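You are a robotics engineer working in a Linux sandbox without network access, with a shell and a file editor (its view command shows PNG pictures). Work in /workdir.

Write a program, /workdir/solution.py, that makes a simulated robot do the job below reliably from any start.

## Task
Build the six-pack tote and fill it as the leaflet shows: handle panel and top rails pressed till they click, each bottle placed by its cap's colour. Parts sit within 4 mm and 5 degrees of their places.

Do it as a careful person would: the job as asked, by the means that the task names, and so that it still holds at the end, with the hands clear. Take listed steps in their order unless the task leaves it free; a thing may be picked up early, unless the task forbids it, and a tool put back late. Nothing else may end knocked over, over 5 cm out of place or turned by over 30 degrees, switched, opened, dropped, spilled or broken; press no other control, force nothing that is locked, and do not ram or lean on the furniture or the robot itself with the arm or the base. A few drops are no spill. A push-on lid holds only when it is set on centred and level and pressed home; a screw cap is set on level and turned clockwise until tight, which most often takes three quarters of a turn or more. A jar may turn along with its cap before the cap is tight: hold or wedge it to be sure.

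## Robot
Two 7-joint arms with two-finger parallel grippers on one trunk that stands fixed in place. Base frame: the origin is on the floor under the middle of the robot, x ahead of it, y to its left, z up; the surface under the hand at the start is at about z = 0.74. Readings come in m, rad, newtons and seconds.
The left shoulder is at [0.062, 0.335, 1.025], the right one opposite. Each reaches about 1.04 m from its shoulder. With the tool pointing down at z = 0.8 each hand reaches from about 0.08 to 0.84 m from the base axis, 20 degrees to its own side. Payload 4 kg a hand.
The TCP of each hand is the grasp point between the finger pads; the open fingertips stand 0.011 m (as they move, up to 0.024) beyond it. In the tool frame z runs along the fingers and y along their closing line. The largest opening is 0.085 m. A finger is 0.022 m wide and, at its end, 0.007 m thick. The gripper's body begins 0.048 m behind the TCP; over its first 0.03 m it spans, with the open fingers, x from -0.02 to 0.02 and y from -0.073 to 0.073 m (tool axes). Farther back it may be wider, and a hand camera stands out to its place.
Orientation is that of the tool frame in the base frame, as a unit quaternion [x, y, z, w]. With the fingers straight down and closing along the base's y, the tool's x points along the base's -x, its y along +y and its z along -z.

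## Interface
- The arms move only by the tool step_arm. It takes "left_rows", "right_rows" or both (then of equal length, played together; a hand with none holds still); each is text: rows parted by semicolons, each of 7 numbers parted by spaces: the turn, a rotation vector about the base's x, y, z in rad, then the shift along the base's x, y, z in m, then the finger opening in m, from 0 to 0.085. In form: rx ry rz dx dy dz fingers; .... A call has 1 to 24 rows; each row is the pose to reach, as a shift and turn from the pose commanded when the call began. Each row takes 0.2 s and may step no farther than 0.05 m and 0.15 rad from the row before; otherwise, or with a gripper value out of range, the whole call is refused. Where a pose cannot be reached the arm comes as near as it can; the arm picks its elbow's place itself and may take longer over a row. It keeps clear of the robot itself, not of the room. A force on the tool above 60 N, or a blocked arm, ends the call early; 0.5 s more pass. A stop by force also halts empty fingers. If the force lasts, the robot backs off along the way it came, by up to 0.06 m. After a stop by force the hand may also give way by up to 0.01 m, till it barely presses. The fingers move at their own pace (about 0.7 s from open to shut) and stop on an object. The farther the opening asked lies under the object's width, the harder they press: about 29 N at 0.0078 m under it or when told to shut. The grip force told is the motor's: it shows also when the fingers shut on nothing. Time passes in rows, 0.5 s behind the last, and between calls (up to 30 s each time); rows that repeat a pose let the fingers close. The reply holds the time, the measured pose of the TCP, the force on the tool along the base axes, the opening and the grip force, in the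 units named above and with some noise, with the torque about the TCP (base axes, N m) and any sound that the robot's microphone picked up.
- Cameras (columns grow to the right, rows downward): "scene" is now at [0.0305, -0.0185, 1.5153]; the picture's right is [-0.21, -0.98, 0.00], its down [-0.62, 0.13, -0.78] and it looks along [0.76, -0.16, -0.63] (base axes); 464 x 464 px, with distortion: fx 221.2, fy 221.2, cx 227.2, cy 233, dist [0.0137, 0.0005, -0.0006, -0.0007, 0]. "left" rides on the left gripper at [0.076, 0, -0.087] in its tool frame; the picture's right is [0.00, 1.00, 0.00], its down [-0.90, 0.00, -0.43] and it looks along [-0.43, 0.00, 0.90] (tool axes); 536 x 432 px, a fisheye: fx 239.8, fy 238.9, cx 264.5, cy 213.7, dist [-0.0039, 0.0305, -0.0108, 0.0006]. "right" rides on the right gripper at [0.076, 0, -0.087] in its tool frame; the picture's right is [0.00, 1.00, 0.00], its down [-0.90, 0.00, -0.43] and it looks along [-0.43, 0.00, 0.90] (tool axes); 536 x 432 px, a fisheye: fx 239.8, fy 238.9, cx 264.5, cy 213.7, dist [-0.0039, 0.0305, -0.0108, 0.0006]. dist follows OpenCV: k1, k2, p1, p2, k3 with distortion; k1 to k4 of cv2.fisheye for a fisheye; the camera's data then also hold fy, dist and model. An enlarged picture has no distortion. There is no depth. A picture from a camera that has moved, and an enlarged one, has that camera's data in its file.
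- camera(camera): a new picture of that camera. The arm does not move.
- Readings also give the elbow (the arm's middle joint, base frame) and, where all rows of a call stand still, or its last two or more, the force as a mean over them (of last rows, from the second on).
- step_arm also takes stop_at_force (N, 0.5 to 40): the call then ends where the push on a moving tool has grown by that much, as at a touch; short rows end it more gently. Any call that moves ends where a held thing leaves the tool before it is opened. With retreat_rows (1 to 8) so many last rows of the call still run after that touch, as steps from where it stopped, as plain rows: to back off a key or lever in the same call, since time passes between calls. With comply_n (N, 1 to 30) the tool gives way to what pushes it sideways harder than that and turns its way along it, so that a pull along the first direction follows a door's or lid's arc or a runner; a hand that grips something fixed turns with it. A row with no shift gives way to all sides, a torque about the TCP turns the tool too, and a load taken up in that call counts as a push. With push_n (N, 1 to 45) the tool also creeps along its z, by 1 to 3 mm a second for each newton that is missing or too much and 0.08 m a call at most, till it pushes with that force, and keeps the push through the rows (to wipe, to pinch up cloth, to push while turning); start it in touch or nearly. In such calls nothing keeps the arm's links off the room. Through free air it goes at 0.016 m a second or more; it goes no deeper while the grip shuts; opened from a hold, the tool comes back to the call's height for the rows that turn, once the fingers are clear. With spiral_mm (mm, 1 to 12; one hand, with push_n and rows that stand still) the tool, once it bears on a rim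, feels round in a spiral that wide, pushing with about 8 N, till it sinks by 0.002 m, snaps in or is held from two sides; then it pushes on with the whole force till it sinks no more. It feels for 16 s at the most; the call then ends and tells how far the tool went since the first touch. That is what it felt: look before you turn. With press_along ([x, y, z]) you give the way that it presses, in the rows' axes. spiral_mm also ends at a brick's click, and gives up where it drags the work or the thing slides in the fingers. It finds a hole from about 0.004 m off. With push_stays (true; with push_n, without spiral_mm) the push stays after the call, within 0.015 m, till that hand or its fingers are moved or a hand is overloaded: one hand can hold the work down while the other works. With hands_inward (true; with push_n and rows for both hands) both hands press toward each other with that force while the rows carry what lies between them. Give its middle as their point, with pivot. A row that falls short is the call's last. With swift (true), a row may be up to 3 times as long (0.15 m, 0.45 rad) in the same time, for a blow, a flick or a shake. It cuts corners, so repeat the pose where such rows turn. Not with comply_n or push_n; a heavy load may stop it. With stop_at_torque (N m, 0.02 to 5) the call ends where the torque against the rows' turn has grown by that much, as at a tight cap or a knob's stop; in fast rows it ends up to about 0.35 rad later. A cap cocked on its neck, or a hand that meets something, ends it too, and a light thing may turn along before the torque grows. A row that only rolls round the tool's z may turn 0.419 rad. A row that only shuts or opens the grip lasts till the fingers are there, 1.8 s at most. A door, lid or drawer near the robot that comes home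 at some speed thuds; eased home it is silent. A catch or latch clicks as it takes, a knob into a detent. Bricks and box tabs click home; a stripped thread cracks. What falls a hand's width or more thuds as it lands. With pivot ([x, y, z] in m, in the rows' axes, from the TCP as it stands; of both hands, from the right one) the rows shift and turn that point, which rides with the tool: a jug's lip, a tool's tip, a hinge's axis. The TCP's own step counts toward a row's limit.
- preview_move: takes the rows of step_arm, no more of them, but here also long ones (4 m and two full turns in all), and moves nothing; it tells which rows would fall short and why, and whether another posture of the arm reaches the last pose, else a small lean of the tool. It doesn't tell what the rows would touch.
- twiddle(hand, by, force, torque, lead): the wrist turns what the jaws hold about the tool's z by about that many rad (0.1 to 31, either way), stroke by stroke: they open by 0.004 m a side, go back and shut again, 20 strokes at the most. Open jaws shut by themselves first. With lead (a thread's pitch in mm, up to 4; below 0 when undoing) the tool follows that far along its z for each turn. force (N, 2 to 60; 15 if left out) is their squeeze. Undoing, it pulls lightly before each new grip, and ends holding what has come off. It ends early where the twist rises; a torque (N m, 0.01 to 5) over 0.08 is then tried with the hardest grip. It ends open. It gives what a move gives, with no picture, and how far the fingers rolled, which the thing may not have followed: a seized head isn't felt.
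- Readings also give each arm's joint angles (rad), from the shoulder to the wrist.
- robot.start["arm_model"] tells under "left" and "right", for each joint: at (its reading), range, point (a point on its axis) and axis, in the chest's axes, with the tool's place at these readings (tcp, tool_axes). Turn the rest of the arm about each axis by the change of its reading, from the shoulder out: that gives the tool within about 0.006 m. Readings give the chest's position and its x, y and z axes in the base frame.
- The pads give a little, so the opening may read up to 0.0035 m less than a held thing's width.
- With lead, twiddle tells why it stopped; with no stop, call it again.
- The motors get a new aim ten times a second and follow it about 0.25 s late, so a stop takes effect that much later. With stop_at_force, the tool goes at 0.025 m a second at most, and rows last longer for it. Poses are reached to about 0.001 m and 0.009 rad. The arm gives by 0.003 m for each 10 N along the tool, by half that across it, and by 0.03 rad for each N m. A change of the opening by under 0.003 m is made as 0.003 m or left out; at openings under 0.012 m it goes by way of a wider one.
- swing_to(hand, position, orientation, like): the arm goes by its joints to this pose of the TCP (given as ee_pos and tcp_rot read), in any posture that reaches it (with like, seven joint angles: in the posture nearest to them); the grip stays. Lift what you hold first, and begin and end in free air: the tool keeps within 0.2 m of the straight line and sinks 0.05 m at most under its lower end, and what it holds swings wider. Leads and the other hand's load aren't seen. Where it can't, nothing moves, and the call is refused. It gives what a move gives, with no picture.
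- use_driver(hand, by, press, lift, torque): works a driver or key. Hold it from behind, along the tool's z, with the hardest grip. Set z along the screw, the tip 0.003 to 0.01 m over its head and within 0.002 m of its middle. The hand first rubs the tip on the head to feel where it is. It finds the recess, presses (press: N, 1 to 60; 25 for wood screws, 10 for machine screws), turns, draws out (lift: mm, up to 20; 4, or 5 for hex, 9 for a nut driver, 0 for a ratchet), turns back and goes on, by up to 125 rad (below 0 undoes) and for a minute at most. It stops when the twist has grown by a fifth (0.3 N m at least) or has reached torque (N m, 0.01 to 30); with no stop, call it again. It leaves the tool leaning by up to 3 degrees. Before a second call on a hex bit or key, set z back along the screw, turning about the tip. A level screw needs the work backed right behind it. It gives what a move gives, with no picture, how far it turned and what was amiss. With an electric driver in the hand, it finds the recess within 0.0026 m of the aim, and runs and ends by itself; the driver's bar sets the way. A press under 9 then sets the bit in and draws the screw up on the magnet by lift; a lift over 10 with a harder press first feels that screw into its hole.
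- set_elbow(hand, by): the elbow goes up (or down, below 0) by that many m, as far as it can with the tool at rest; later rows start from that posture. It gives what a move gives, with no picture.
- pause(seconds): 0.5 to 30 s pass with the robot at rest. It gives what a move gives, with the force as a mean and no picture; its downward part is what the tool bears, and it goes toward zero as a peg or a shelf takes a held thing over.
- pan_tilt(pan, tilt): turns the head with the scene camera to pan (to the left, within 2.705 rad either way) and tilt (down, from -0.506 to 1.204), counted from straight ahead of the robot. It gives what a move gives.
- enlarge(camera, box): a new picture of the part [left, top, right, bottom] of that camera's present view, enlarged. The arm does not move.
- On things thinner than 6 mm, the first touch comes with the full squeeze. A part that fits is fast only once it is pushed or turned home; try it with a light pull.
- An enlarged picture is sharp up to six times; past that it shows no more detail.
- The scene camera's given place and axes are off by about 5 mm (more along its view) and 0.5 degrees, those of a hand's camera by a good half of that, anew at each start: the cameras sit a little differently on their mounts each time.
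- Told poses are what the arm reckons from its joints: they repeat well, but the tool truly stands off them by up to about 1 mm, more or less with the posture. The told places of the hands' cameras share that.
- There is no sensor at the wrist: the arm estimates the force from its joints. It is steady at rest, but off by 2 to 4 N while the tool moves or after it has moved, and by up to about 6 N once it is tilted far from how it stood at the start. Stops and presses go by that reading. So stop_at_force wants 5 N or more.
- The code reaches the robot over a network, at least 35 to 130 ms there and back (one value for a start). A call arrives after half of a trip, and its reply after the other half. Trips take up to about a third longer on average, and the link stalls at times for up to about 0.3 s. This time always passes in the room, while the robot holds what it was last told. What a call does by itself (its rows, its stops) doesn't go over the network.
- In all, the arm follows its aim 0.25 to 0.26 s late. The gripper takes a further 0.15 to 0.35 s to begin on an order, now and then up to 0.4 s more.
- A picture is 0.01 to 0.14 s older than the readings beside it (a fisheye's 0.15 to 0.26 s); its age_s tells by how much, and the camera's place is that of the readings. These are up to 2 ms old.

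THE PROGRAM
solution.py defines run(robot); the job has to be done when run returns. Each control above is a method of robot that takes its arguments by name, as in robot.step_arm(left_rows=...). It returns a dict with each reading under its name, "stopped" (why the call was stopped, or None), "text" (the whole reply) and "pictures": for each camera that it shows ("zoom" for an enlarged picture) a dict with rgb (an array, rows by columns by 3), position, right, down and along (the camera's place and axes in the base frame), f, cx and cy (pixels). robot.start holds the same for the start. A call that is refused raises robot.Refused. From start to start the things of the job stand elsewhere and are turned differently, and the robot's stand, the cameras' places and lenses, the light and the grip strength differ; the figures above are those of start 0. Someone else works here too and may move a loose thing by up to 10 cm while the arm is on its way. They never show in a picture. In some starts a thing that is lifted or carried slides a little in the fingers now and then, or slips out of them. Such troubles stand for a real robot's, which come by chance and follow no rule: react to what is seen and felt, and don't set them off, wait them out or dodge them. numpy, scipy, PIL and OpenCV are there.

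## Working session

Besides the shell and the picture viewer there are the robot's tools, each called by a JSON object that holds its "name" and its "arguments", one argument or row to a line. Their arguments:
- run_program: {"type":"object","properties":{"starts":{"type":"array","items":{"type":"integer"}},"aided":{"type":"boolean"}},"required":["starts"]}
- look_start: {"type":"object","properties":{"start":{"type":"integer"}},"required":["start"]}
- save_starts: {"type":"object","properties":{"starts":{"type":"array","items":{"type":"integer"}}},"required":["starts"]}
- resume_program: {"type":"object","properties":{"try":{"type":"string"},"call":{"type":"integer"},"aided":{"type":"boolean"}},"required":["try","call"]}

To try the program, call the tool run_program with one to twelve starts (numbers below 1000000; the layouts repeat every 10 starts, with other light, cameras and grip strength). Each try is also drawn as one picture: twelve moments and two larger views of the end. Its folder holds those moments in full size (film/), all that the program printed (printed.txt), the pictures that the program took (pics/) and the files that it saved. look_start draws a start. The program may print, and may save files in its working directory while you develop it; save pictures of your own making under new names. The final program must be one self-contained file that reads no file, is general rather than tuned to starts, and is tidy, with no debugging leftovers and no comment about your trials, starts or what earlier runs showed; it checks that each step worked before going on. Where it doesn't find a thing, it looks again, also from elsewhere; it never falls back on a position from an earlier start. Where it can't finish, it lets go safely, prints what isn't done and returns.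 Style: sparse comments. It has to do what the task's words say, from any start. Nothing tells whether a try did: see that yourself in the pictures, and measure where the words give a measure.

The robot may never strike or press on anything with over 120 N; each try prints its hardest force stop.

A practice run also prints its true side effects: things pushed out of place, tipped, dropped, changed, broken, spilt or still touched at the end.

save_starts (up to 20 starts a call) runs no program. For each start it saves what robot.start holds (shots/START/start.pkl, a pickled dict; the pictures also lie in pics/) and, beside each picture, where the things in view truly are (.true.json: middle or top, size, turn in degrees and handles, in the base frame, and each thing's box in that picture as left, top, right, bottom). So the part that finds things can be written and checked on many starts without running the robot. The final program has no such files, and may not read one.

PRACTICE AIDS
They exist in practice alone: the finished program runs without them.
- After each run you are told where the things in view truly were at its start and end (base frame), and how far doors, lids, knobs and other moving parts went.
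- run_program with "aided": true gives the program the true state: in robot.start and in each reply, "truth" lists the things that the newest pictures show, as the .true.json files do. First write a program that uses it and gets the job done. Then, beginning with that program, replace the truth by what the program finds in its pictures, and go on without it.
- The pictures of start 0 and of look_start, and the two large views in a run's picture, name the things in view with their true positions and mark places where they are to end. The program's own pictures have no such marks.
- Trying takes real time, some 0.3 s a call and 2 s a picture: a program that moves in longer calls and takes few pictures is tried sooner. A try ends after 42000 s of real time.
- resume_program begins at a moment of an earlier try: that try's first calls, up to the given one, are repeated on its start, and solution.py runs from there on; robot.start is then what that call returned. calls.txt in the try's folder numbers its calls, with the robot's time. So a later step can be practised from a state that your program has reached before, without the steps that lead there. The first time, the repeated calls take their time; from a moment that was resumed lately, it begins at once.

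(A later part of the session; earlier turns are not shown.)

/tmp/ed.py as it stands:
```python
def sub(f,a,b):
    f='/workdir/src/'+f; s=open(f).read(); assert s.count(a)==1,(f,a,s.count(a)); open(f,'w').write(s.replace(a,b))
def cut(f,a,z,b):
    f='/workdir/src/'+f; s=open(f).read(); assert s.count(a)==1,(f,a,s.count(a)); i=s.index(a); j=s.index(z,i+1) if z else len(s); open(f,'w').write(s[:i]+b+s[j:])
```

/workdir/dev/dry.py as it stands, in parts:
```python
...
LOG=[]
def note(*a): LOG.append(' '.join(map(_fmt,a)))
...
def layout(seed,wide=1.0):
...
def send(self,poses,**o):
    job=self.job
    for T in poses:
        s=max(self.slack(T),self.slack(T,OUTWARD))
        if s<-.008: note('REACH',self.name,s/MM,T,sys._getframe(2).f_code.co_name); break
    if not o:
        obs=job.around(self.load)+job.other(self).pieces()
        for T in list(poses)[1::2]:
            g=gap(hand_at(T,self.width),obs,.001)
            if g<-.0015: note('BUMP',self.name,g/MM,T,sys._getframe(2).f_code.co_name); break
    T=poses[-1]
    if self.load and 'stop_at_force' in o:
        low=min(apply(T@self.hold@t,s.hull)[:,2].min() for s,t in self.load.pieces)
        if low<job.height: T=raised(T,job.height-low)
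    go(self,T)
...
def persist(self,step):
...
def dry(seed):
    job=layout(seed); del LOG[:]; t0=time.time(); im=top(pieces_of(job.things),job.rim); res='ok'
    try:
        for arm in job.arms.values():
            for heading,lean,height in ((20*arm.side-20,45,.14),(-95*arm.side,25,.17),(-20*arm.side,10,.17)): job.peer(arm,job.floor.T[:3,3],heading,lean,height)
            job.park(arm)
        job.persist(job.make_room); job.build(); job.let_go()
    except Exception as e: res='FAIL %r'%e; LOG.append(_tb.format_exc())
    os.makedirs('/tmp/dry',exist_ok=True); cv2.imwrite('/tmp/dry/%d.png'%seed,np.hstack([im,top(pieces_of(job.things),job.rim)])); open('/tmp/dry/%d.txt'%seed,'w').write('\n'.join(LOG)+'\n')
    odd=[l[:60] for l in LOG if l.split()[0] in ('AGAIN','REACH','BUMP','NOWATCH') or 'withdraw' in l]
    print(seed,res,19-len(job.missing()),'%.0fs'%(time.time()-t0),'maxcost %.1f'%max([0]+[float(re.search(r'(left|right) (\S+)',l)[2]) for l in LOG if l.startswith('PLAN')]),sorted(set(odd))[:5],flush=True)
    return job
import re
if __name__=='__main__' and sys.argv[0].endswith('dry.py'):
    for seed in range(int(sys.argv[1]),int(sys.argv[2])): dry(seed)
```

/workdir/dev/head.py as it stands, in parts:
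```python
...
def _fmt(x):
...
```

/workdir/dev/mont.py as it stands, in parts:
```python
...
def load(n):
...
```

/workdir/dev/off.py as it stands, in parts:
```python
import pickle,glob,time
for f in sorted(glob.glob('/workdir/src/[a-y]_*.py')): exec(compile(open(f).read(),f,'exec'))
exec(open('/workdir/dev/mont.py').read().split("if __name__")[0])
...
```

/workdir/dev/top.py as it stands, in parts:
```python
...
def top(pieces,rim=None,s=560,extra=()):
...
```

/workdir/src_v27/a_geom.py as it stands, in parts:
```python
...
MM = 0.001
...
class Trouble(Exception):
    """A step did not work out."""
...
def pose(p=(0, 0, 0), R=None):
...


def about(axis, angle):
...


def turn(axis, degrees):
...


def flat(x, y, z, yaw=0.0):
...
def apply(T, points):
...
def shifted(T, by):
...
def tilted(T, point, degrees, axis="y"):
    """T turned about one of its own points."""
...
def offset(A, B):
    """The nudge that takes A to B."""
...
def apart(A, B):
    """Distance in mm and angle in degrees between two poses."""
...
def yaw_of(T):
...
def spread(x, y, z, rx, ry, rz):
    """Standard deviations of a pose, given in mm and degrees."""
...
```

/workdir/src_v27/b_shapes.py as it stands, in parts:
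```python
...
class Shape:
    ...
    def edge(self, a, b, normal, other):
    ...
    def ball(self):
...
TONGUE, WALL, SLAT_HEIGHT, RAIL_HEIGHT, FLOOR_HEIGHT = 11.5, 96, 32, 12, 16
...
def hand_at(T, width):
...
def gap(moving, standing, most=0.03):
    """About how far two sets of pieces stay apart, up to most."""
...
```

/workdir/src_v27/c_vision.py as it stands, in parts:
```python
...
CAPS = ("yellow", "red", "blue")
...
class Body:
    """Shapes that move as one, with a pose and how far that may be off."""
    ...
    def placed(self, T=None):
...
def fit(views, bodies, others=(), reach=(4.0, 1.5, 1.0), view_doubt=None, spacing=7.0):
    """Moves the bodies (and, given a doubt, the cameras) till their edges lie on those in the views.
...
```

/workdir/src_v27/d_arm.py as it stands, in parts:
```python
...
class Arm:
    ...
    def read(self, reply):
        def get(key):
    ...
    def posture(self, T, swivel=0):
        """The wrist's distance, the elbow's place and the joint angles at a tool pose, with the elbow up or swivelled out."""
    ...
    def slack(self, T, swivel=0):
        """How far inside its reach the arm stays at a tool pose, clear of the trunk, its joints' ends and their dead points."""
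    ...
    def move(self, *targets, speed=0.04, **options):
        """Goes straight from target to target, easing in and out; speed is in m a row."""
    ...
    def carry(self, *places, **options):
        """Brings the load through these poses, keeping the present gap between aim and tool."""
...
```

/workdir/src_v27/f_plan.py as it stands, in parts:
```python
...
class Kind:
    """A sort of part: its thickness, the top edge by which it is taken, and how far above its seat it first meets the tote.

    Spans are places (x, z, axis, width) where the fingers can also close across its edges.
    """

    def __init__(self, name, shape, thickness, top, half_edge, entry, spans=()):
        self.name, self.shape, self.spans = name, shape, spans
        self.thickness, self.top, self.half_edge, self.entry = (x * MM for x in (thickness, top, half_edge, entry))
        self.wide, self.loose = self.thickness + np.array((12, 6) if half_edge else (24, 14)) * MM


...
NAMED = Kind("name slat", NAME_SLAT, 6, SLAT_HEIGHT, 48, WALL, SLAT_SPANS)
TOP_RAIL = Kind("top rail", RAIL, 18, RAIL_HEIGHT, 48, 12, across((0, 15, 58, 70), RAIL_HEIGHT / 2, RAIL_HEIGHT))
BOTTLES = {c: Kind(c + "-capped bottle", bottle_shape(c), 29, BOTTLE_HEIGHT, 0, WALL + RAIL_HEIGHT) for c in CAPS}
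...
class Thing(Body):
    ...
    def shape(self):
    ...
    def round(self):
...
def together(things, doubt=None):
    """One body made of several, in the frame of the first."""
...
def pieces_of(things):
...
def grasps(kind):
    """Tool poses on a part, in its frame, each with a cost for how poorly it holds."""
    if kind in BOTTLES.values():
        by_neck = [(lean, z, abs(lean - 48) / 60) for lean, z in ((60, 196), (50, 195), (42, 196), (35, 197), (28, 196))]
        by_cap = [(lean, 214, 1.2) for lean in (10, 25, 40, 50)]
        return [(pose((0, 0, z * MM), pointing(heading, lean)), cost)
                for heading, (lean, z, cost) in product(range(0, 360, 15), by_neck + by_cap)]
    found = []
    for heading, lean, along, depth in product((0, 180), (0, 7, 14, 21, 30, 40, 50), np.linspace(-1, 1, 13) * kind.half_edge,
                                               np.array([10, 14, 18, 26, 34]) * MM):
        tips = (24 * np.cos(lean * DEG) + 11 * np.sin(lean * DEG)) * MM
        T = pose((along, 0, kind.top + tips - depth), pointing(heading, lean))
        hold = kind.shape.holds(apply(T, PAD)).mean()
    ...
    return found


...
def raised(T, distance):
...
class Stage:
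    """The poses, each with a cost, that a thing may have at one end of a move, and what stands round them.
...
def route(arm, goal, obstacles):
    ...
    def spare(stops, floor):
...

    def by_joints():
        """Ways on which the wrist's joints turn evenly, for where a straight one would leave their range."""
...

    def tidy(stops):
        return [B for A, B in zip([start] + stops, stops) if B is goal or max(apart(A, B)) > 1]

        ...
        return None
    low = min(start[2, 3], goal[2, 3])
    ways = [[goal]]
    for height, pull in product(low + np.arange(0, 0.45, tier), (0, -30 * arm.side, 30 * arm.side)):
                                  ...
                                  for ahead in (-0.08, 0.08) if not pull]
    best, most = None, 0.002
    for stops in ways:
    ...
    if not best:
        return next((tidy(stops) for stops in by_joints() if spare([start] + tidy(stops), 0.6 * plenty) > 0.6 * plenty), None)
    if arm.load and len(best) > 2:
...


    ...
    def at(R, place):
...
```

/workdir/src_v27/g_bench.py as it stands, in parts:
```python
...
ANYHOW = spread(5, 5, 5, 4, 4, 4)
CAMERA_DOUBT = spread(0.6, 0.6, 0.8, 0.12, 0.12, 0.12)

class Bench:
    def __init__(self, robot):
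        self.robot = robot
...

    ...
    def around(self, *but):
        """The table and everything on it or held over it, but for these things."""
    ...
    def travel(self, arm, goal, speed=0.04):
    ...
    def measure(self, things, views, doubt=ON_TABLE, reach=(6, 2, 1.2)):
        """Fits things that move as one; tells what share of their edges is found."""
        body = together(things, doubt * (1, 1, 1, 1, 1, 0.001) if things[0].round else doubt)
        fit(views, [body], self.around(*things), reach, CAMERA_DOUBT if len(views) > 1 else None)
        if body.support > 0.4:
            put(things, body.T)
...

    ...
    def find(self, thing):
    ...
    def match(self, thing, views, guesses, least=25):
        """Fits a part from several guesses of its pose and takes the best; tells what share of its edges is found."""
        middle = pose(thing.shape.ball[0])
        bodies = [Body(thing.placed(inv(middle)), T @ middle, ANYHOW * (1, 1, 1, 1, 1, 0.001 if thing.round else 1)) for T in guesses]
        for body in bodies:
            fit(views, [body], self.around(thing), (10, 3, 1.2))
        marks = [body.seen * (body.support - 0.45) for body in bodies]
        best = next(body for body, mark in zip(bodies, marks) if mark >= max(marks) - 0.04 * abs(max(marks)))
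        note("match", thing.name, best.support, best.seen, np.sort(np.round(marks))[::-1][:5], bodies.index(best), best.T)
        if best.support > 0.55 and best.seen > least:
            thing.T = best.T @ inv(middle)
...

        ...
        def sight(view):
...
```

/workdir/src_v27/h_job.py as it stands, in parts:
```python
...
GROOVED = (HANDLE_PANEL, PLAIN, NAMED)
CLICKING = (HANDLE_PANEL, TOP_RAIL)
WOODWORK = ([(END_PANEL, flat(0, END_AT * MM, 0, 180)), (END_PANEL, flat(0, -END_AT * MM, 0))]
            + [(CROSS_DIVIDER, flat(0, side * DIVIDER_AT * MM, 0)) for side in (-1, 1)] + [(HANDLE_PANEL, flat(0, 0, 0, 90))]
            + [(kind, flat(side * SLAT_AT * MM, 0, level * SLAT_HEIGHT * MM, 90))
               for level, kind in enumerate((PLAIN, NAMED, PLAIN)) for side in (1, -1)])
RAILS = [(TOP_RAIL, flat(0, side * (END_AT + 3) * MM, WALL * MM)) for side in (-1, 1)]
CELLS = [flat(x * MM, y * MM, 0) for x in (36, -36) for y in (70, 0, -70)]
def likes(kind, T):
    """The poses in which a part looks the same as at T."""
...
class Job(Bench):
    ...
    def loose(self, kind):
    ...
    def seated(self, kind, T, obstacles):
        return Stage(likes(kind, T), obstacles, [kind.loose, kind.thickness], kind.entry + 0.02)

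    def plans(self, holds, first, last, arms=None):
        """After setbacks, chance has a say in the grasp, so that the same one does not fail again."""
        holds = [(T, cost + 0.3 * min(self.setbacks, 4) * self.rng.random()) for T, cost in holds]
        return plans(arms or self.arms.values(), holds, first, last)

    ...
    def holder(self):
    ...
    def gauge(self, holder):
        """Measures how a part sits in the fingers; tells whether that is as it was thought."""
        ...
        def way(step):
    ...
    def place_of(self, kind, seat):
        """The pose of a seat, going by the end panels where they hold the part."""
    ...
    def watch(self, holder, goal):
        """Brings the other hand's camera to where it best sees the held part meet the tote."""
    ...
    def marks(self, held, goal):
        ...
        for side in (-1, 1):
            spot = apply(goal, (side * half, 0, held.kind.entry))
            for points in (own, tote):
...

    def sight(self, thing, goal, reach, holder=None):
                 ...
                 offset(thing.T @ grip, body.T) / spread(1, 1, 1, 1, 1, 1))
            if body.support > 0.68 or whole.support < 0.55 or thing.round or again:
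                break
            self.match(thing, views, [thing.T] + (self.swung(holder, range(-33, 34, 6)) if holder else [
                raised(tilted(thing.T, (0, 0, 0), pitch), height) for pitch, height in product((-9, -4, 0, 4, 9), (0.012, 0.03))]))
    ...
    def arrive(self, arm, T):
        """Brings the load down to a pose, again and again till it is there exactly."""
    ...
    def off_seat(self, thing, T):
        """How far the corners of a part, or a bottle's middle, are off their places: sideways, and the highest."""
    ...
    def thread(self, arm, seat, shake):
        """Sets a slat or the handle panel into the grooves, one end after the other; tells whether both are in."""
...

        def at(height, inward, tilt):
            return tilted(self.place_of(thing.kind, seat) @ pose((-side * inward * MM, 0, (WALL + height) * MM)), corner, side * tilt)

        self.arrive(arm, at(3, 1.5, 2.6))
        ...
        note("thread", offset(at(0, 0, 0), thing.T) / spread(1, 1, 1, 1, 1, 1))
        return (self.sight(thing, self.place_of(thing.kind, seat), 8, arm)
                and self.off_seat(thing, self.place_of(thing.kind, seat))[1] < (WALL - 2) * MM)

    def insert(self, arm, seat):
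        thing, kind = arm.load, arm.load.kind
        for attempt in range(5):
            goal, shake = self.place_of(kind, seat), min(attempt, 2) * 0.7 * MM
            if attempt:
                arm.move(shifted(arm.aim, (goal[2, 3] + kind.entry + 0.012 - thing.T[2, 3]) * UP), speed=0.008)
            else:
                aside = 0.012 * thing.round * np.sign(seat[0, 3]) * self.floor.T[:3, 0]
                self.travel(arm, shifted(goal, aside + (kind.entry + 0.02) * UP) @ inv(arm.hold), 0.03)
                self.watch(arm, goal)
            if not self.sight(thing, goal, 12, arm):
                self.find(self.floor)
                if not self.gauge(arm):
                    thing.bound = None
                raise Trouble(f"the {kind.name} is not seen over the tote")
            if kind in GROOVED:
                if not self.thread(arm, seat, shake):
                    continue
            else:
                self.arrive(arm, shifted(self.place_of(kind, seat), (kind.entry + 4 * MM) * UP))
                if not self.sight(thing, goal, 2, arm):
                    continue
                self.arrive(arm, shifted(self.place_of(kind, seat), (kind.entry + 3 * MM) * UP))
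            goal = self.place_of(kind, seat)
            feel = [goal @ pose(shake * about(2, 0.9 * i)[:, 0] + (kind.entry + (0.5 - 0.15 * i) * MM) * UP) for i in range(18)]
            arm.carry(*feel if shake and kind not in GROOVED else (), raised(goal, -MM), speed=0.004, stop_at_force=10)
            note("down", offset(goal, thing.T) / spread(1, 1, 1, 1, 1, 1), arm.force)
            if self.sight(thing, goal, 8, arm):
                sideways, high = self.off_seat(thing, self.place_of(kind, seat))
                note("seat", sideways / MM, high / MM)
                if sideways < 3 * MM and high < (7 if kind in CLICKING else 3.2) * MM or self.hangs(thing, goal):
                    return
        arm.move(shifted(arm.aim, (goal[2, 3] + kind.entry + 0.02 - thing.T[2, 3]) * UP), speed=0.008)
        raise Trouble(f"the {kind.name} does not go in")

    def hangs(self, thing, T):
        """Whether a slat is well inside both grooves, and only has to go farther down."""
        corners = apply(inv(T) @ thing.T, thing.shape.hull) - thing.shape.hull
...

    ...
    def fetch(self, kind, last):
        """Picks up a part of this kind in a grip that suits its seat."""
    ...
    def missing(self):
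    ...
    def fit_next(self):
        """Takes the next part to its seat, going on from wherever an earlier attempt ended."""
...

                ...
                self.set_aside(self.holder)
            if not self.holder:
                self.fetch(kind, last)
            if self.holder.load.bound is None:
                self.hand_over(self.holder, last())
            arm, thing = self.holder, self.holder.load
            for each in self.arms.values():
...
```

```bash
cd /workdir; python3 - <<'E'
exec(open('/tmp/ed.py').read())
sub('f_plan.py','and how far above its seat it first meets the tote.','and how far over the floor it first meets the tote.')
sub('f_plan.py','RAIL_HEIGHT, 48, 12, across','RAIL_HEIGHT, 48, WALL + 12, across')
sub('h_job.py','''        return Stage(likes(kind, T), obstacles, [kind.loose, kind.thickness], kind.entry + 0.02)
''','''        return Stage(likes(kind, T), obstacles, [kind.loose, kind.thickness], (self.over(kind, T, 20) - T)[2, 3])

    def over(self, kind, T, height):
        """The pose above T at which a part is so many mm short of meeting the tote."""
        return raised(T, self.floor.T[2, 3] + kind.entry + height * MM - T[2, 3])
''')
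sub('h_job.py','spot = apply(goal, (side * half, 0, held.kind.entry))','spot = apply(self.over(held.kind, goal, 0), (side * half, 0, 0))')
sub('h_job.py','''            return tilted(self.place_of(thing.kind, seat) @ pose((-side * inward * MM, 0, (WALL + height) * MM)), corner, side * tilt)
''','''            T = self.over(thing.kind, self.place_of(thing.kind, seat), height)
            return tilted(T @ pose((-side * inward * MM, 0, 0)), corner, side * tilt)
''')
sub('h_job.py','''        return (self.sight(thing, self.place_of(thing.kind, seat), 8, arm)
                and self.off_seat(thing, self.place_of(thing.kind, seat))[1] < (WALL - 2) * MM)
''','''        return self.sight(thing, self.place_of(thing.kind, seat), 8, arm) and self.off_seat(thing, at(-2, 0, 0))[1] < 0
''')
cut('h_job.py','    def insert(self, arm, seat):','    def hangs(','''    def insert(self, arm, seat):
        thing, kind = arm.load, arm.load.kind

        def over(height):
            return self.over(kind, self.place_of(kind, seat), height)

        aside = 0.012 * thing.round * np.sign(seat[0, 3]) * self.floor.T[:3, 0]
        self.travel(arm, shifted(over(20), aside) @ inv(arm.hold), 0.03)
        self.watch(arm, self.place_of(kind, seat))
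        for attempt in range(5):
            goal, shake = self.place_of(kind, seat), min(attempt, 2) * 0.7 * MM
            if not self.sight(thing, goal, 12, arm):
                self.find(self.floor)
                if not self.gauge(arm):
                    thing.bound = None
                raise Trouble(f"the {kind.name} is not seen over the tote")
            if not attempt:
                stood = self.floor.T
            room = gap(hand_at(self.floor.T @ seat @ inv(arm.hold), arm.width), self.around(thing))
            note("room", room / MM, apart(stood, self.floor.T)[0])
            if room < -MM or apart(stood, self.floor.T)[0] > 10:
                thing.bound = None
                raise Trouble(f"the {kind.name} needs another grip")
            if self.thread(arm, seat, shake) if kind in GROOVED else self.aim_at(arm, seat):
                goal = self.place_of(kind, seat)
                feel = [over(0.5 - 0.15 * i) @ pose(shake * about(2, 0.9 * i)[:, 0]) for i in range(18)]
                arm.carry(*feel if shake and kind not in GROOVED else (), raised(goal, -MM), speed=0.004, stop_at_force=10)
                note("down", offset(goal, thing.T) / spread(1, 1, 1, 1, 1, 1), arm.force)
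                if self.sight(thing, goal, 8, arm):
                    sideways, high = self.off_seat(thing, self.place_of(kind, seat))
                    note("seat", sideways / MM, high / MM)
                    if sideways < 3 * MM and high < (7 if kind in CLICKING else 3.2) * MM or self.hangs(thing, goal):
                        return
            arm.move(raised(arm.aim, (over(14) - thing.T)[2, 3]), speed=0.008)
        raise Trouble(f"the {kind.name} does not go in")

''')
sub('h_job.py','''    def insert(self, arm, seat):''','''    def aim_at(self, arm, seat):
        """Brings a part that goes in straight to just over its seat; tells whether it was seen there."""
        kind = arm.load.kind
        self.arrive(arm, self.over(kind, self.place_of(kind, seat), 4))
        seen = self.sight(arm.load, self.place_of(kind, seat), 2, arm)
        if seen:
            self.arrive(arm, self.over(kind, self.place_of(kind, seat), 3))
        return seen

    def insert(self, arm, seat):''')
sub('h_job.py','''            if body.support > 0.68 or whole.support < 0.55 or thing.round or again:
                break
            self.match(thing, views, [thing.T] + (self.swung''','''            if body.support > 0.78 or whole.support < 0.55 or thing.round or again:
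                break
            self.match(thing, views, lengthwise(thing.T) + (self.swung''')
sub('h_job.py','''            if not self.holder:
                self.fetch(kind, last)
''','''            if not self.holder:
                self.fetch(kind, last)
            elif self.setbacks % 3 == 2:
                self.holder.load.bound = None
''')
sub('g_bench.py','''        body = together(things, doubt * (1, 1, 1, 1, 1, 0.001) if things[0].round else doubt)
        fit(views, [body], self.around(*things), reach, CAMERA_DOUBT if len(views) > 1 else None)
''','''        def fitted(T, view_doubt=None):
            body = Body(together(things).pieces, T, doubt * (1, 1, 1, 1, 1, 0.001) if things[0].round else doubt)
            return fit(views, [body], self.around(*things), reach, view_doubt if len(views) > 1 else None)[0]

        body = fitted(things[0].T, CAMERA_DOUBT)
        if body.support < 0.85 and things[0].kind and not things[0].round and not things[0].fallen:
            other = max(map(fitted, lengthwise(things[0].T)), key=merit)
            if other.support > body.support + 0.1 and merit(other) > merit(body):
                note("LENGTHWISE", things[0].name, body.support, other.support, offset(things[0].T, other.T) / spread(1, 1, 1, 1, 1, 1))
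                body = fitted(other.T, CAMERA_DOUBT)
''')
sub('g_bench.py','marks = [body.seen * (body.support - 0.45) for body in bodies]','marks = [merit(body) for body in bodies]')
sub('g_bench.py','''class Bench:
''','''def merit(body):
    """How well a fit explains the pictures."""
    return body.seen * (body.support - 0.45)


def lengthwise(T):
    """Guesses along a part, as its long edges match also where it is off that way."""
    return [T @ pose((x * MM, 0, 0)) for x in (0, -8, 8, -16, 16, -24, 24)]


class Bench:
''')
E
grep -n "def between" -A8 src/a_geom.py; grep -n "def apart" -A6 src/a_geom.py
```

```text
91:def between(A, B, s):
92-    rot = Rotation.from_matrix(B[:3, :3] @ A[:3, :3].T).as_rotvec()
93-    return pose(A[:3, 3] + s * (B[:3, 3] - A[:3, 3]), Rotation.from_rotvec(s * rot).as_matrix() @ A[:3, :3])
94-
95-
96-def yaw_of(T):
97-    return np.arctan2(T[1, 0], T[0, 0]) / DEG
98-
99-
85:def apart(A, B):
86-    """Distance in mm and angle in degrees between two poses."""
87-    d = offset(A, B)
88-    return np.linalg.norm(d[:3]) / MM, np.linalg.norm(d[3:]) / DEG
89-
90-
91-def between(A, B, s):
```

```bash
cd /workdir; python3 - <<'E'
exec(open('/tmp/ed.py').read())
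cut('g_bench.py','''        middle = pose(thing.shape.ball[0])
        bodies = [Body''','''        if best.support > 0.55 and best.seen > least:''','''        def best_of(poses):
            bodies = [Body(thing.placed(inv(middle)), T, ANYHOW * (1, 1, 1, 1, 1, 0.001 if thing.round else 1)) for T in poses]
            marks = [merit(fit(views, [body], self.around(thing), (10, 3, 1.2))[0]) for body in bodies]
            note("marks", np.sort(np.round(marks))[::-1][:5], np.argmax(marks))
            return next(body for body, mark in zip(bodies, marks) if mark >= max(marks) - 0.04 * abs(max(marks)))

        middle = pose(thing.shape.ball[0])
        best = best_of([T @ middle for T in guesses])
        if best.support < 0.85 and not thing.round:
            best = best_of(lengthwise(best.T))
        note("match", thing.name, best.support, best.seen, best.T)
''')
sub('h_job.py','self.match(thing, views, lengthwise(thing.T) + (self.swung','self.match(thing, views, [thing.T] + (self.swung')
cut('f_plan.py','''    low = min(start[2, 3], goal[2, 3])
''','''    best, most = None, 0.002''','''    ways = chain([[goal]], *map(at_height, min(start[2, 3], goal[2, 3]) + np.arange(0, 0.45, tier)))
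''')
sub('f_plan.py','''    def by_joints():''','''    def at_height(height):
        """Straight ways and bent ones; a load may also turn early or late, and does not swerve toward the table's edge."""
        for pull in (0, -30 * arm.side, 30 * arm.side):
            A, B = (over(T, height, turn("z", pull) @ (-1, 0, 0)) for T in (start, goal))
            yield [A, B, goal]
            middle = (A + B)[:2, 3] / 2
            places = [middle + (ahead, 0) for ahead in (-0.08, 0.08)]
            if arm.load:
                places = [np.maximum(place, (min(A[0, 3], B[0, 3]), -1)) for place in [middle] + places] + [(A[0, 3], B[1, 3]), (B[0, 3], A[1, 3])]
            for T, place in product(arm.way(A, B, (0.5, 0, 1) if arm.load else [0.5]), places) if not pull else ():
                yield [A, over(pose((*place, (A + B)[2, 3] / 2), T[:3, :3]), height, -np.eye(3)[0]), B, goal]

    def by_joints():''')
E
cat >> dev/dry.py <<'E'
E
python3 - <<'E'
s=open('/workdir/dev/dry.py').read()
s=s.replace("""    T=poses[-1]
    if self.load and 'stop_at_force' in o:""","""    if self.load and sys._getframe(2).f_code.co_name=='travel':
        P=[self.aim@self.hold]+[T@self.hold for T in poses]; c=self.load.shape.ball[0]
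        for a,b in zip(P,P[1:]):
            low=min(apply(b@t,s.hull)[:,2].min() for s,t in self.load.pieces)-job.height; ds=max(np.linalg.norm(apply(a-b,self.load.shape.hull),axis=1).max(),0)
            RISK.setdefault((len(job.steps)-len(job.missing()),self.load.name),[]).append((ds,low,apply(b,c)[0]))
    T=poses[-1]
    if self.load and 'stop_at_force' in o:""").replace("LOG=[]","LOG=[]; RISK={}").replace("del LOG[:];","del LOG[:]; RISK.clear();")
s=s.replace("""    odd=[""","""    R={k:np.array(v) for k,v in RISK.items()}
    if os.environ.get('RISK'): print(' '.join('%s:%d/%d/%d'%(k[1][:1]+k[1].split()[-1][:1],100*v[:,0].sum(),100*v[:,1].max(),100*v[:,2].min()) for k,v in R.items()),'risk %.3f'%sum((v[:,0]*v[:,1]).sum() for v in R.values()))
    odd=[""")
open('/workdir/dev/dry.py','w').write(s)
E
head -12 dev/rep.py; cat dev/build.sh
```

```text
# replay harness: exec(open('dev/rep.py').read()); robot=Replay('runs/..'); then call job code
exec(open('/workdir/dev/off.py').read())
exec(open('/workdir/dev/head.py').read())
import os
class Done(BaseException): pass
class Replay:
    class Refused(Exception): pass
    def __init__(self,folder,upto=1e9):
        d=pickle.load(open(folder+'/log.pkl','rb')); self.start,self.all=d['start'],d['log']; self.log=[]; self.t=0; self.upto=upto
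        self.files=[f for f in sorted(glob.glob(folder+'/pics/*.png'),key=lambda f:int(os.path.basename(f).split('_')[0])) if not os.path.basename(f).startswith('000')]
        k=max(len(self.files)-sum(len(r['pictures']) for _,_,r in self.all),0); self.file_of={}
        for i,(n,kw,r) in enumerate(self.all):
#!/bin/sh
cd /workdir; cat src/[a-y]_*.py dev/head.py "$@" > solution.py; python3 -m pyflakes solution.py 2>/dev/null; python3 -c "import ast;ast.parse(open('solution.py').read())"
```

```bash
cd /workdir; grep -n "src" dev/off.py; sed -i "s#'/workdir/src/#__import__('os').environ.get('SRC','/workdir/src')+'/#" dev/off.py; grep -n "src" dev/off.py; (RISK=1 SRC=/workdir/src_v27 python3 dev/dry.py 30 33 > /tmp/o1.txt 2>&1 &) ; RISK=1 python3 dev/dry.py 30 33; sleep 5; cat /tmp/o1.txt
```

```text
2:for f in sorted(glob.glob('/workdir/src/[a-y]_*.py')): exec(compile(open(f).read(),f,'exec'))
2:for f in sorted(glob.glob(__import__('os').environ.get('SRC','/workdir/src')+'/[a-y]_*.py')): exec(compile(open(f).read(),f,'exec'))
tr:24/2/55 ep:54/10/60 ep:61/14/60 dd:43/14/60 dd:40/14/60 hp:61/13/60 ps:43/13/67 ps:72/14/53 ns:50/13/67 ns:75/14/53 ps:62/13/67 ps:78/14/53 tr:27/14/56 tr:54/17/60 rb:72/15/64 yb:87/14/65 bb:58/14/62 rb:87/15/55 yb:60/17/55 bb:109/27/55 risk 1.255
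30 ok 19 89s maxcost 1.4 []
tr:83/3/55 ep:53/10/62 ep:66/14/62 dd:51/14/62 dd:40/14/61 hp:59/13/62 ps:62/13/64 ps:68/14/55 ns:59/13/65 ns:70/14/55 ps:47/13/69 ps:71/14/55 tr:37/14/62 tr:45/17/62 rb:62/15/67 yb:89/14/67 bb:54/14/59 rb:115/25/57 yb:54/15/55 bb:108/27/52 risk 1.305
31 ok 19 105s maxcost 3.5 ['NOWATCH top rail']
tr:59/6/53 ep:56/10/62 ep:63/14/61 dd:48/14/62 dd:38/14/62 hp:62/13/62 ps:40/13/66 ps:65/15/55 ns:44/13/67 ns:72/15/55 ps:52/13/68 ps:75/15/55 tr:40/16/61 tr:84/23/53 rb:66/14/67 yb:78/14/67 bb:59/15/62 rb:58/14/57 yb:52/14/57 bb:97/27/49 risk 1.288
32 ok 19 85s maxcost 1.4 ['NOWATCH top rail']
tr:24/2/55 ep:63/12/52 ep:61/14/60 dd:43/14/60 dd:40/14/60 hp:60/14/60 ps:45/13/67 ps:79/24/53 ns:48/16/67 ns:80/24/53 ps:56/19/67 ps:83/24/53 tr:27/14/56 tr:61/23/60 rb:72/15/64 yb:103/27/65 bb:58/14/62 rb:88/27/55 yb:60/17/55 bb:109/27/55 risk 1.737
30 ok 19 76s maxcost 1.4 []
tr:78/3/55 ep:53/10/62 ep:66/14/62 dd:51/14/62 dd:40/14/61 hp:60/14/62 ps:65/13/64 ps:79/24/55 ns:57/16/65 ns:78/24/55 ps:57/19/63 ps:71/24/55 tr:36/15/62 tr:45/17/62 rb:62/15/67 yb:107/26/66 bb:54/14/59 rb:96/26/57 yb:54/14/55 bb:108/27/52 risk 1.681
31 ok 19 87s maxcost 3.5 ['NOWATCH top rail']
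tr:59/6/53 ep:62/10/58 ep:63/14/61 dd:48/14/62 dd:38/14/62 hp:62/14/62 ps:46/13/66 ps:73/24/55 ns:45/16/68 ns:76/23/55 ps:48/19/68 ps:79/24/55 tr:39/17/61 tr:83/24/53 rb:59/15/67 yb:98/27/67 bb:59/14/62 rb:60/14/52 yb:52/14/57 bb:97/27/49 risk 1.620
32 ok 19 67s maxcost 1.4 ['NOWATCH top rail']
```

```bash
cd /workdir; grep -h "PLAN.*bottle" runs/02[4-9]_start*/notes.txt | sed 's/[][|]/ /g' | awk '{k=($10>945)?"cap":"neck"; n[k" "$4" "$6]++} END{for(k in n) print k,n[k]}' | sort; cat > /tmp/ord.py <<'E'
import sys
order=eval(sys.argv[1]); seeds=range(int(sys.argv[2]),int(sys.argv[3]))
src=open('/workdir/dev/dry.py').read().split("if __name__")[0]
exec(src)
def go_(seed):
    job=layout(seed); del LOG[:]; RISK.clear()
    job.steps=WOODWORK+RAILS+[(BOTTLES[(CAPS*2)[i]],CELLS[i]) for i in order]
    job.floor.T=flat(.612,job.floor.T[1,3],job.floor.T[2,3],yaw_of(job.floor.T))
    for kind,seat in WOODWORK+RAILS:
        t=job.loose(kind)[0]; t.base,t.seat,t.fitted,t.T=job.floor,seat,True,job.floor.T@seat
    res='ok'
    try:
        while job.missing(): job.persist(job.fit_next)
    except Exception as e: res='FAIL %r'%e
    R={k:np.array(v) for k,v in RISK.items()}
    P=[l.replace('[',' ').replace('|',' ').split() for l in LOG if l.startswith('PLAN')]
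    print(seed,res,' '.join('%s%s%s:%s'%(w[1][0],w[3][0].upper(),'^' if float(w[7])>945 else '',w[4]) for w in P),'|',' '.join('%d/%d'%(100*v[:,1].max(),100*v[:,2].min()) for v in R.values()),'risk %.2f'%sum((v[:,0]*v[:,1]).sum() for v in R.values()),[l[:40] for l in LOG if l.split()[0] in ('AGAIN','REACH','BUMP','NOWATCH')][:3],flush=True)
for s in seeds: go_(s)
E
python3 - <<'E'
exec(open('/tmp/ed.py').read())
sub('f_plan.py','by_cap = [(lean, 214, 1.2)','by_cap = [(lean, 214, 3)')
E
(python3 /tmp/ord.py "(1,0,2,4,3,5)" 30 38 > /tmp/o1.txt; python3 /tmp/ord.py "(0,1,2,5,4,3)" 30 38 > /tmp/o3.txt ) & python3 /tmp/ord.py "(1,0,2,5,4,3)" 30 38 > /tmp/o2.txt;  python3 /tmp/ord.py "(5,4,3,0,1,2)" 30 38 > /tmp/o4.txt; wait; tail -n 9 /tmp/o[1-4].txt
```

```text
cap red-capped left 8
cap red-capped right 8
neck blue-capped left 23
neck blue-capped right 24
neck red-capped left 16
neck red-capped right 14
neck yellow-capped left 21
neck yellow-capped right 24
Still running in the background as job /tmp/bash_jobs.1000/3ba3b539822e (pid 13412).
```

```bash
tail -n 9 /tmp/o[1-4].txt | cut -c1-200
```

```text
==> /tmp/o1.txt <==
30 ok rL^:2.17 yR:-0.35 bR:-0.26 rR:1.88 yL:-0.77 bL:0.53 | 15/64 14/65 14/62 15/56 17/56 27/50 risk 0.52 []
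31 ok rL:0.62 yR:-0.37 bR:-0.15 rR:3.87 yL:-0.56 bL:0.19 | 15/65 15/66 15/59 25/56 14/55 26/56 risk 0.64 []
32 ok rR:-0.41 yR:-0.36 bR:-0.19 rL:-0.35 yL:-0.44 bL:0.36 | 14/65 14/66 14/62 14/56 15/56 27/56 risk 0.40 []
33 ok rL:0.30 yR:-0.38 bR:-0.14 rR:-0.33 yL:-0.63 bL:-0.68 | 15/65 14/66 14/56 25/56 14/56 26/49 risk 0.54 []
34 ok rL^:2.17 yR:-0.36 bR:-0.19 rR:4.39 yL:-0.72 bL:0.44 | 15/65 27/65 14/58 15/56 17/56 27/53 risk 0.66 []
35 ok rL:0.63 yR:-0.36 bR:-0.15 rR:0.51 yL:-0.73 bL:0.24 | 15/65 26/65 14/57 15/56 17/55 26/57 risk 0.63 []
36 FAIL RuntimeError('gave up: the left arm has no free way') rL:0.36 rL:0.56 |  risk 0.00 ['AGAIN the left arm has no free way', 'AGAIN the left arm has no free way', 'AGAIN the red-capped bottle kee
37 ok rL^:2.15 yR:-0.33 bR:-0.22 rR:0.93 yL:-0.72 bL:0.74 | 15/65 27/65 14/58 15/56 14/56 27/53 risk 0.57 []

==> /tmp/o2.txt <==
30 ok rL^:2.17 yR:-0.35 bR:-0.26 bL:0.25 rR:1.88 yL:-0.77 | 15/64 14/65 14/62 26/52 27/56 17/56 risk 0.57 ['NOWATCH yellow-capped bottle']
31 ok rL:0.62 yR:-0.37 bR:-0.15 bL:-0.62 rR:4.41 yL:-0.56 | 15/65 15/66 15/59 26/56 27/56 14/55 risk 0.58 []
32 ok rR:-0.41 yR:-0.36 bR:-0.19 bL:-0.53 rL:-0.15 yL:-0.44 | 14/65 14/66 14/62 15/56 15/56 15/56 risk 0.34 []
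33 ok rL:0.30 yR:-0.38 bR:-0.14 bL:-0.68 rR:0.73 rR:0.46 yL:-0.63 | 15/65 14/66 14/56 27/54 26/56 14/56 risk 0.52 ['AGAIN the right arm has no free way', 'AGAIN the right arm has no free way', 'AGAIN 
34 ok rL^:2.17 yR:-0.36 bR:-0.19 bL:0.07 rR:4.39 yL:-0.72 | 15/65 27/65 14/58 27/53 27/56 17/56 risk 0.69 []
35 ok rL:0.63 yR:-0.36 bR:-0.15 bL:-0.62 rR:1.22 yL:-0.73 | 15/65 26/65 14/57 25/54 27/56 17/55 risk 0.70 []
36 FAIL RuntimeError('gave up: the left arm has no free way') rL:0.36 rL:0.56 |  risk 0.00 ['AGAIN the left arm has no free way', 'AGAIN the left arm has no free way', 'AGAIN the red-capped bottle kee
37 ok rL^:2.15 yR:-0.33 bR:-0.22 bL:0.38 rR:0.93 yL:-0.72 | 15/65 27/65 14/58 25/51 27/56 14/56 risk 0.68 []

==> /tmp/o3.txt <==
30 FAIL RuntimeError('gave up: the left arm has no free way') yR:-0.74 rL^:2.42 rL^:2.59 | 15/65 risk 0.07 ['AGAIN the left arm has no free way', 'AGAIN the left arm has no free way', 'AGAIN the red-c
31 ok yR:-0.73 rL^:2.29 bR:-0.15 bL:-0.62 rR:4.41 yL:-0.56 | 14/66 25/56 15/59 27/56 27/56 14/55 risk 0.61 []
32 ok yR:-0.71 rR^:2.34 bR:-0.19 bL:-0.53 rL:-0.15 yL:-0.44 | 14/66 14/65 14/62 15/56 14/56 15/56 risk 0.35 []
33 ok yR:-0.74 rL^:2.20 bR:-0.14 bL:-0.68 rR:0.73 rR:0.46 yL:-0.63 | 14/66 15/65 14/56 27/54 27/56 14/56 risk 0.54 ['AGAIN the right arm has no free way', 'AGAIN the right arm has no free way', 'AGAIN
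34 ok yR:-0.70 rL^:2.35 bR:-0.19 bL:0.07 rR:4.39 yL:-0.72 | 14/65 36/65 14/58 26/53 27/56 17/56 risk 0.81 []
35 ok yR:-0.72 rL^:2.33 bR:-0.15 bL:-0.62 rR:1.22 yL:-0.73 | 14/65 26/65 14/57 25/54 27/56 17/55 risk 0.72 []
36 ok yR:-0.70 rL^:2.27 bR:-0.15 bL:0.23 rR:0.22 yL:-0.62 | 14/64 45/63 14/57 16/56 27/56 14/56 risk 0.84 []
37 ok yR:-0.67 rL^:2.54 bR:-0.22 bL:0.38 rR:0.93 yL:-0.72 | 15/65 14/65 14/58 25/51 27/56 14/56 risk 0.61 []

==> /tmp/o4.txt <==
30 FAIL RuntimeError('gave up: the left arm has no free way') bR:-0.17 rL:0.11 yL:-0.77 yR:-0.68 rR^:7.73 bL^:4.53 bL^:3.81 | 17/56 22/52 17/56 14/65 14/65 3/84 risk 0.48 ['NOWATCH yellow-capped bottl
31 ok bL:-0.62 rL:0.03 yR:-0.71 yL:-0.20 rR^:8.09 bR^:1.92 | 25/56 14/56 25/56 14/55 14/65 15/59 risk 0.56 ['NOWATCH blue-capped bottle']
32 ok bL:-0.53 rR:-0.22 yR:-0.67 yL:0.01 rL^:2.29 bR^:1.92 | 15/56 27/56 24/56 16/57 27/64 15/62 risk 0.67 ['NOWATCH blue-capped bottle']
33 ok bL:-0.68 rL:-0.28 yR:-0.67 yL:-0.34 rR^:2.78 bR^:1.92 | 25/55 24/56 25/56 15/61 14/65 15/56 risk 0.74 ['NOWATCH blue-capped bottle']
34 FAIL RuntimeError('gave up: the floor is out of reach') bR:-0.18 rL:-0.12 yL:-0.72 yR:-0.70 | 17/56 21/55 17/56 14/65 risk 0.32 ['AGAIN the floor is out of reach', 'AGAIN the floor is out of reach'
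35 ok bL:-0.62 rL:0.07 yR:-0.74 yL:-0.28 rR^:5.35 bR^:1.94 | 25/54 24/53 25/55 15/56 14/65 15/57 risk 0.82 ['NOWATCH blue-capped bottle']
36 ok bR:-0.24 rL:-0.12 yR:-0.69 yL:-0.33 rR^:2.69 bL^:3.28 | 15/56 24/56 25/56 15/62 14/65 19/65 risk 0.70 []
37 FAIL RuntimeError('gave up: the left arm has no free way') bR:-0.14 rL:0.21 yL:-0.72 yR:-0.67 rR^:3.93 bL^:4.10 bL^:4.04 | 14/56 25/56 14/56 14/65 14/65 3/84 risk 0.44 ['AGAIN the left arm has no f
```

```bash
cd /workdir; grep -n "def bottle_pieces" -B14 -A12 src/b_shapes.py; cat > /tmp/b.py <<'E'
import sys
exec(open('/workdir/dev/dry.py').read().split("if __name__")[0])
def ready(seed,upto=13):
    job=layout(seed); del LOG[:]; RISK.clear()
    job.floor.T=flat(.612,job.floor.T[1,3],job.floor.T[2,3],yaw_of(job.floor.T))
    for kind,seat in job.steps[:upto]:
        t=job.loose(kind)[0]; t.base,t.seat,t.fitted,t.T=job.floor,seat,True,job.floor.T@seat
    return job
E
cat > /tmp/a.py <<'E'
exec(open('/tmp/b.py').read())
job=ready(36)
try: job.fit_next()
except Trouble as e: print(e)
print('\n'.join(LOG)); arm=job.holder; th=arm.load; seat=th.bound
g=shifted(job.over(th.kind,job.floor.T@seat,20),0.012*job.floor.T[:3,0])@inv(arm.hold)
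print(_fmt(job.floor.T),_fmt(arm.aim),_fmt(g),arm.slack(g),arm.posture(g)[0],[ (dz,round(arm.slack(raised(g,dz)),3)) for dz in (0,.02,.05,.1)])
cv2.imwrite('/tmp/m.png',top(pieces_of(job.things)+hand_at(g,.03),job.rim))
E
python3 /tmp/a.py
```

```text
171-    for side in (-1, 1):
172-        s.slot(side * TENON_AT, 0, 10.6, 3.6, RAIL_HEIGHT)
173-    return s
174-
175-
176-def round_shape(colour, profile):
177-    s = Shape(colour)
178-    s.profile = np.array(profile) * MM
179-    for ends in zip(profile[:-1], profile[1:]):
180-        s.solid([(r * np.cos(a), r * np.sin(a), z) for r, z in ends for a in np.arange(12) * np.pi / 6])
181-    return s
182-
183-
184-@cache
185:def bottle_pieces(colour):
186-    """Foot, label, shoulder, neck label, neck and cap."""
187-    bands = [(None, [(30.3, 0), (30.3, 30)]), (colour, [(30.5, 30), (30.5, 110)]),
188-             ("glass", [(30.3, 110), (30.3, 122), (15, 175)]), (colour, [(15.3, 175), (14, 200)]),
189-             ("glass", [(13.7, 200), (12.7, 222)]), ("cap", [(16, 222), (13.5, BOTTLE_HEIGHT)])]
190-    return [(round_shape(*band), np.eye(4)) for band in bands]
191-
192-
193-def bottle_shape(colour):
194-    """A bottle in one piece, whose skin counts only where it is coloured."""
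195-    s = round_shape(colour, [(30.4, 0), (30.4, 122), (15, 175), (13.5, BOTTLE_HEIGHT)])
196-    points, normals = s.skin
197-    s.skin = points, normals * (np.digitize(points[:, 2:] / MM, (30, 110, 175, 200, 222)) % 2)
the left arm has no free way
PLAN red-capped bottle left 0.36 [626.0 391.0 937.0|180.00 -35.00 -30.00] [648.0 -129.5 953.0|180.00 -35.00 -1.55]
approach red-capped bottle 1 1 [0. 0. 0. 0. 0. 0.]
took 29.00 0.00 [ 0.  0. -0. -0.  0.  0.]
[612.0 -128.5 756.0|0.00 0.00 -1.55] [626.0 391.0 967.0|180.00 -35.00 -30.00] [660.0 -129.8 1081.0|180.00 -35.00 -1.55] 0.028410190027295723 0.6965898099727043 [(0, 0.028), (0.02, 0.019), (0.05, 0.005), (0.1, -0.021)]
```

```bash
cd /workdir; python3 - <<'E'
exec(open('/tmp/ed.py').read())
sub('f_plan.py','''    def tidy(stops):''','''    def by_chance():
        """Ways found by growing a tree of free legs from each end, toward ever higher places picked by chance."""
        rng, trees = np.random.default_rng(0), ([[start]], [[goal]])
        for most in np.linspace(0.1, 0.35, 700):
            share = np.clip(rng.uniform(-0.15, 1.15), 0, 1)
            T = arm.way(start, goal, [share])[0]
            if 0 < share < 1:
                T[:2, 3] += rng.normal(size=2) * 0.07
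                T[0, 3] = max(T[0, 3], min(start[0, 3], goal[0, 3]) - 0.02)
                T[:3, :3] = arm.way(start, goal, [np.clip(share + rng.normal() / 3, 0, 1)])[0][:3, :3]
            T = over(T, T[2, 3] + most * rng.random(), -np.eye(3)[0])
            nearest = [sorted(tree, key=lambda way: np.abs(way[-1] - T).sum(0) @ (0.1, 0.1, 0.1, 1))[:2] for tree in trees]
            legs = [next(([way + [T]] for way in ways if free([way[-1], T])), []) for ways in nearest]
            for tree, leg in zip(trees, legs):
                tree += leg
            if all(legs):
                stops = legs[0][0] + legs[1][0][-2::-1]
                for i in range(len(stops) - 2, 0, -1):
                    if free([stops[i - 1], stops[i + 1]]):
                        del stops[i]
                yield stops[1:]

    def free(stops):
        return spare(stops, 0.6 * plenty) > 0.6 * plenty

    def tidy(stops):''')
sub('f_plan.py','''        return next((tidy(stops) for stops in by_joints() if spare([start] + tidy(stops), 0.6 * plenty) > 0.6 * plenty), None)''',
'''        return next((tidy(stops) for stops in chain(by_joints(), by_chance()) if free([start] + tidy(stops))), None)''')
sub('h_job.py','0.3 * min(self.setbacks, 4) * self.rng.random()','0.3 * self.setbacks * self.rng.random()')
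E
cat > /tmp/a.py <<'E'
exec(open('/tmp/b.py').read())
_route=route
def route(arm,goal,obs):
    t=time.time(); r=_route(arm,goal,obs)
    if time.time()-t>3: print('route %.0fs'%(time.time()-t),arm.name,arm.load and arm.load.name,_fmt(arm.aim),*map(_fmt,r or ['none']))
    return r
job=ready(36)
try: job.fit_next()
except Trouble as e: print(e)
job=ready(30); job.steps[13:15]=job.steps[14],job.steps[13]
try: job.fit_next();job.fit_next()
except Trouble as e: print(e)
E
python3 /tmp/a.py
```

```text
route 8s left red-capped bottle [626.0 391.0 967.0|180.00 -35.00 -30.00] [751.5 300.0 1049.9|180.00 -35.00 -23.80] [669.0 67.7 1123.8|180.00 -35.00 -16.06] [660.0 -129.8 1081.0|180.00 -35.00 -1.55]
route 8s left red-capped bottle [644.2 407.3 984.0|180.00 -50.00 -30.00] [767.7 307.9 1066.9|180.00 -50.00 -23.15] [797.6 -79.4 1123.5|180.00 -50.00 -10.36] [660.0 -191.4 1144.6|180.00 -50.00 1.48] [660.0 -191.4 1098.0|180.00 -50.00 1.48]
```

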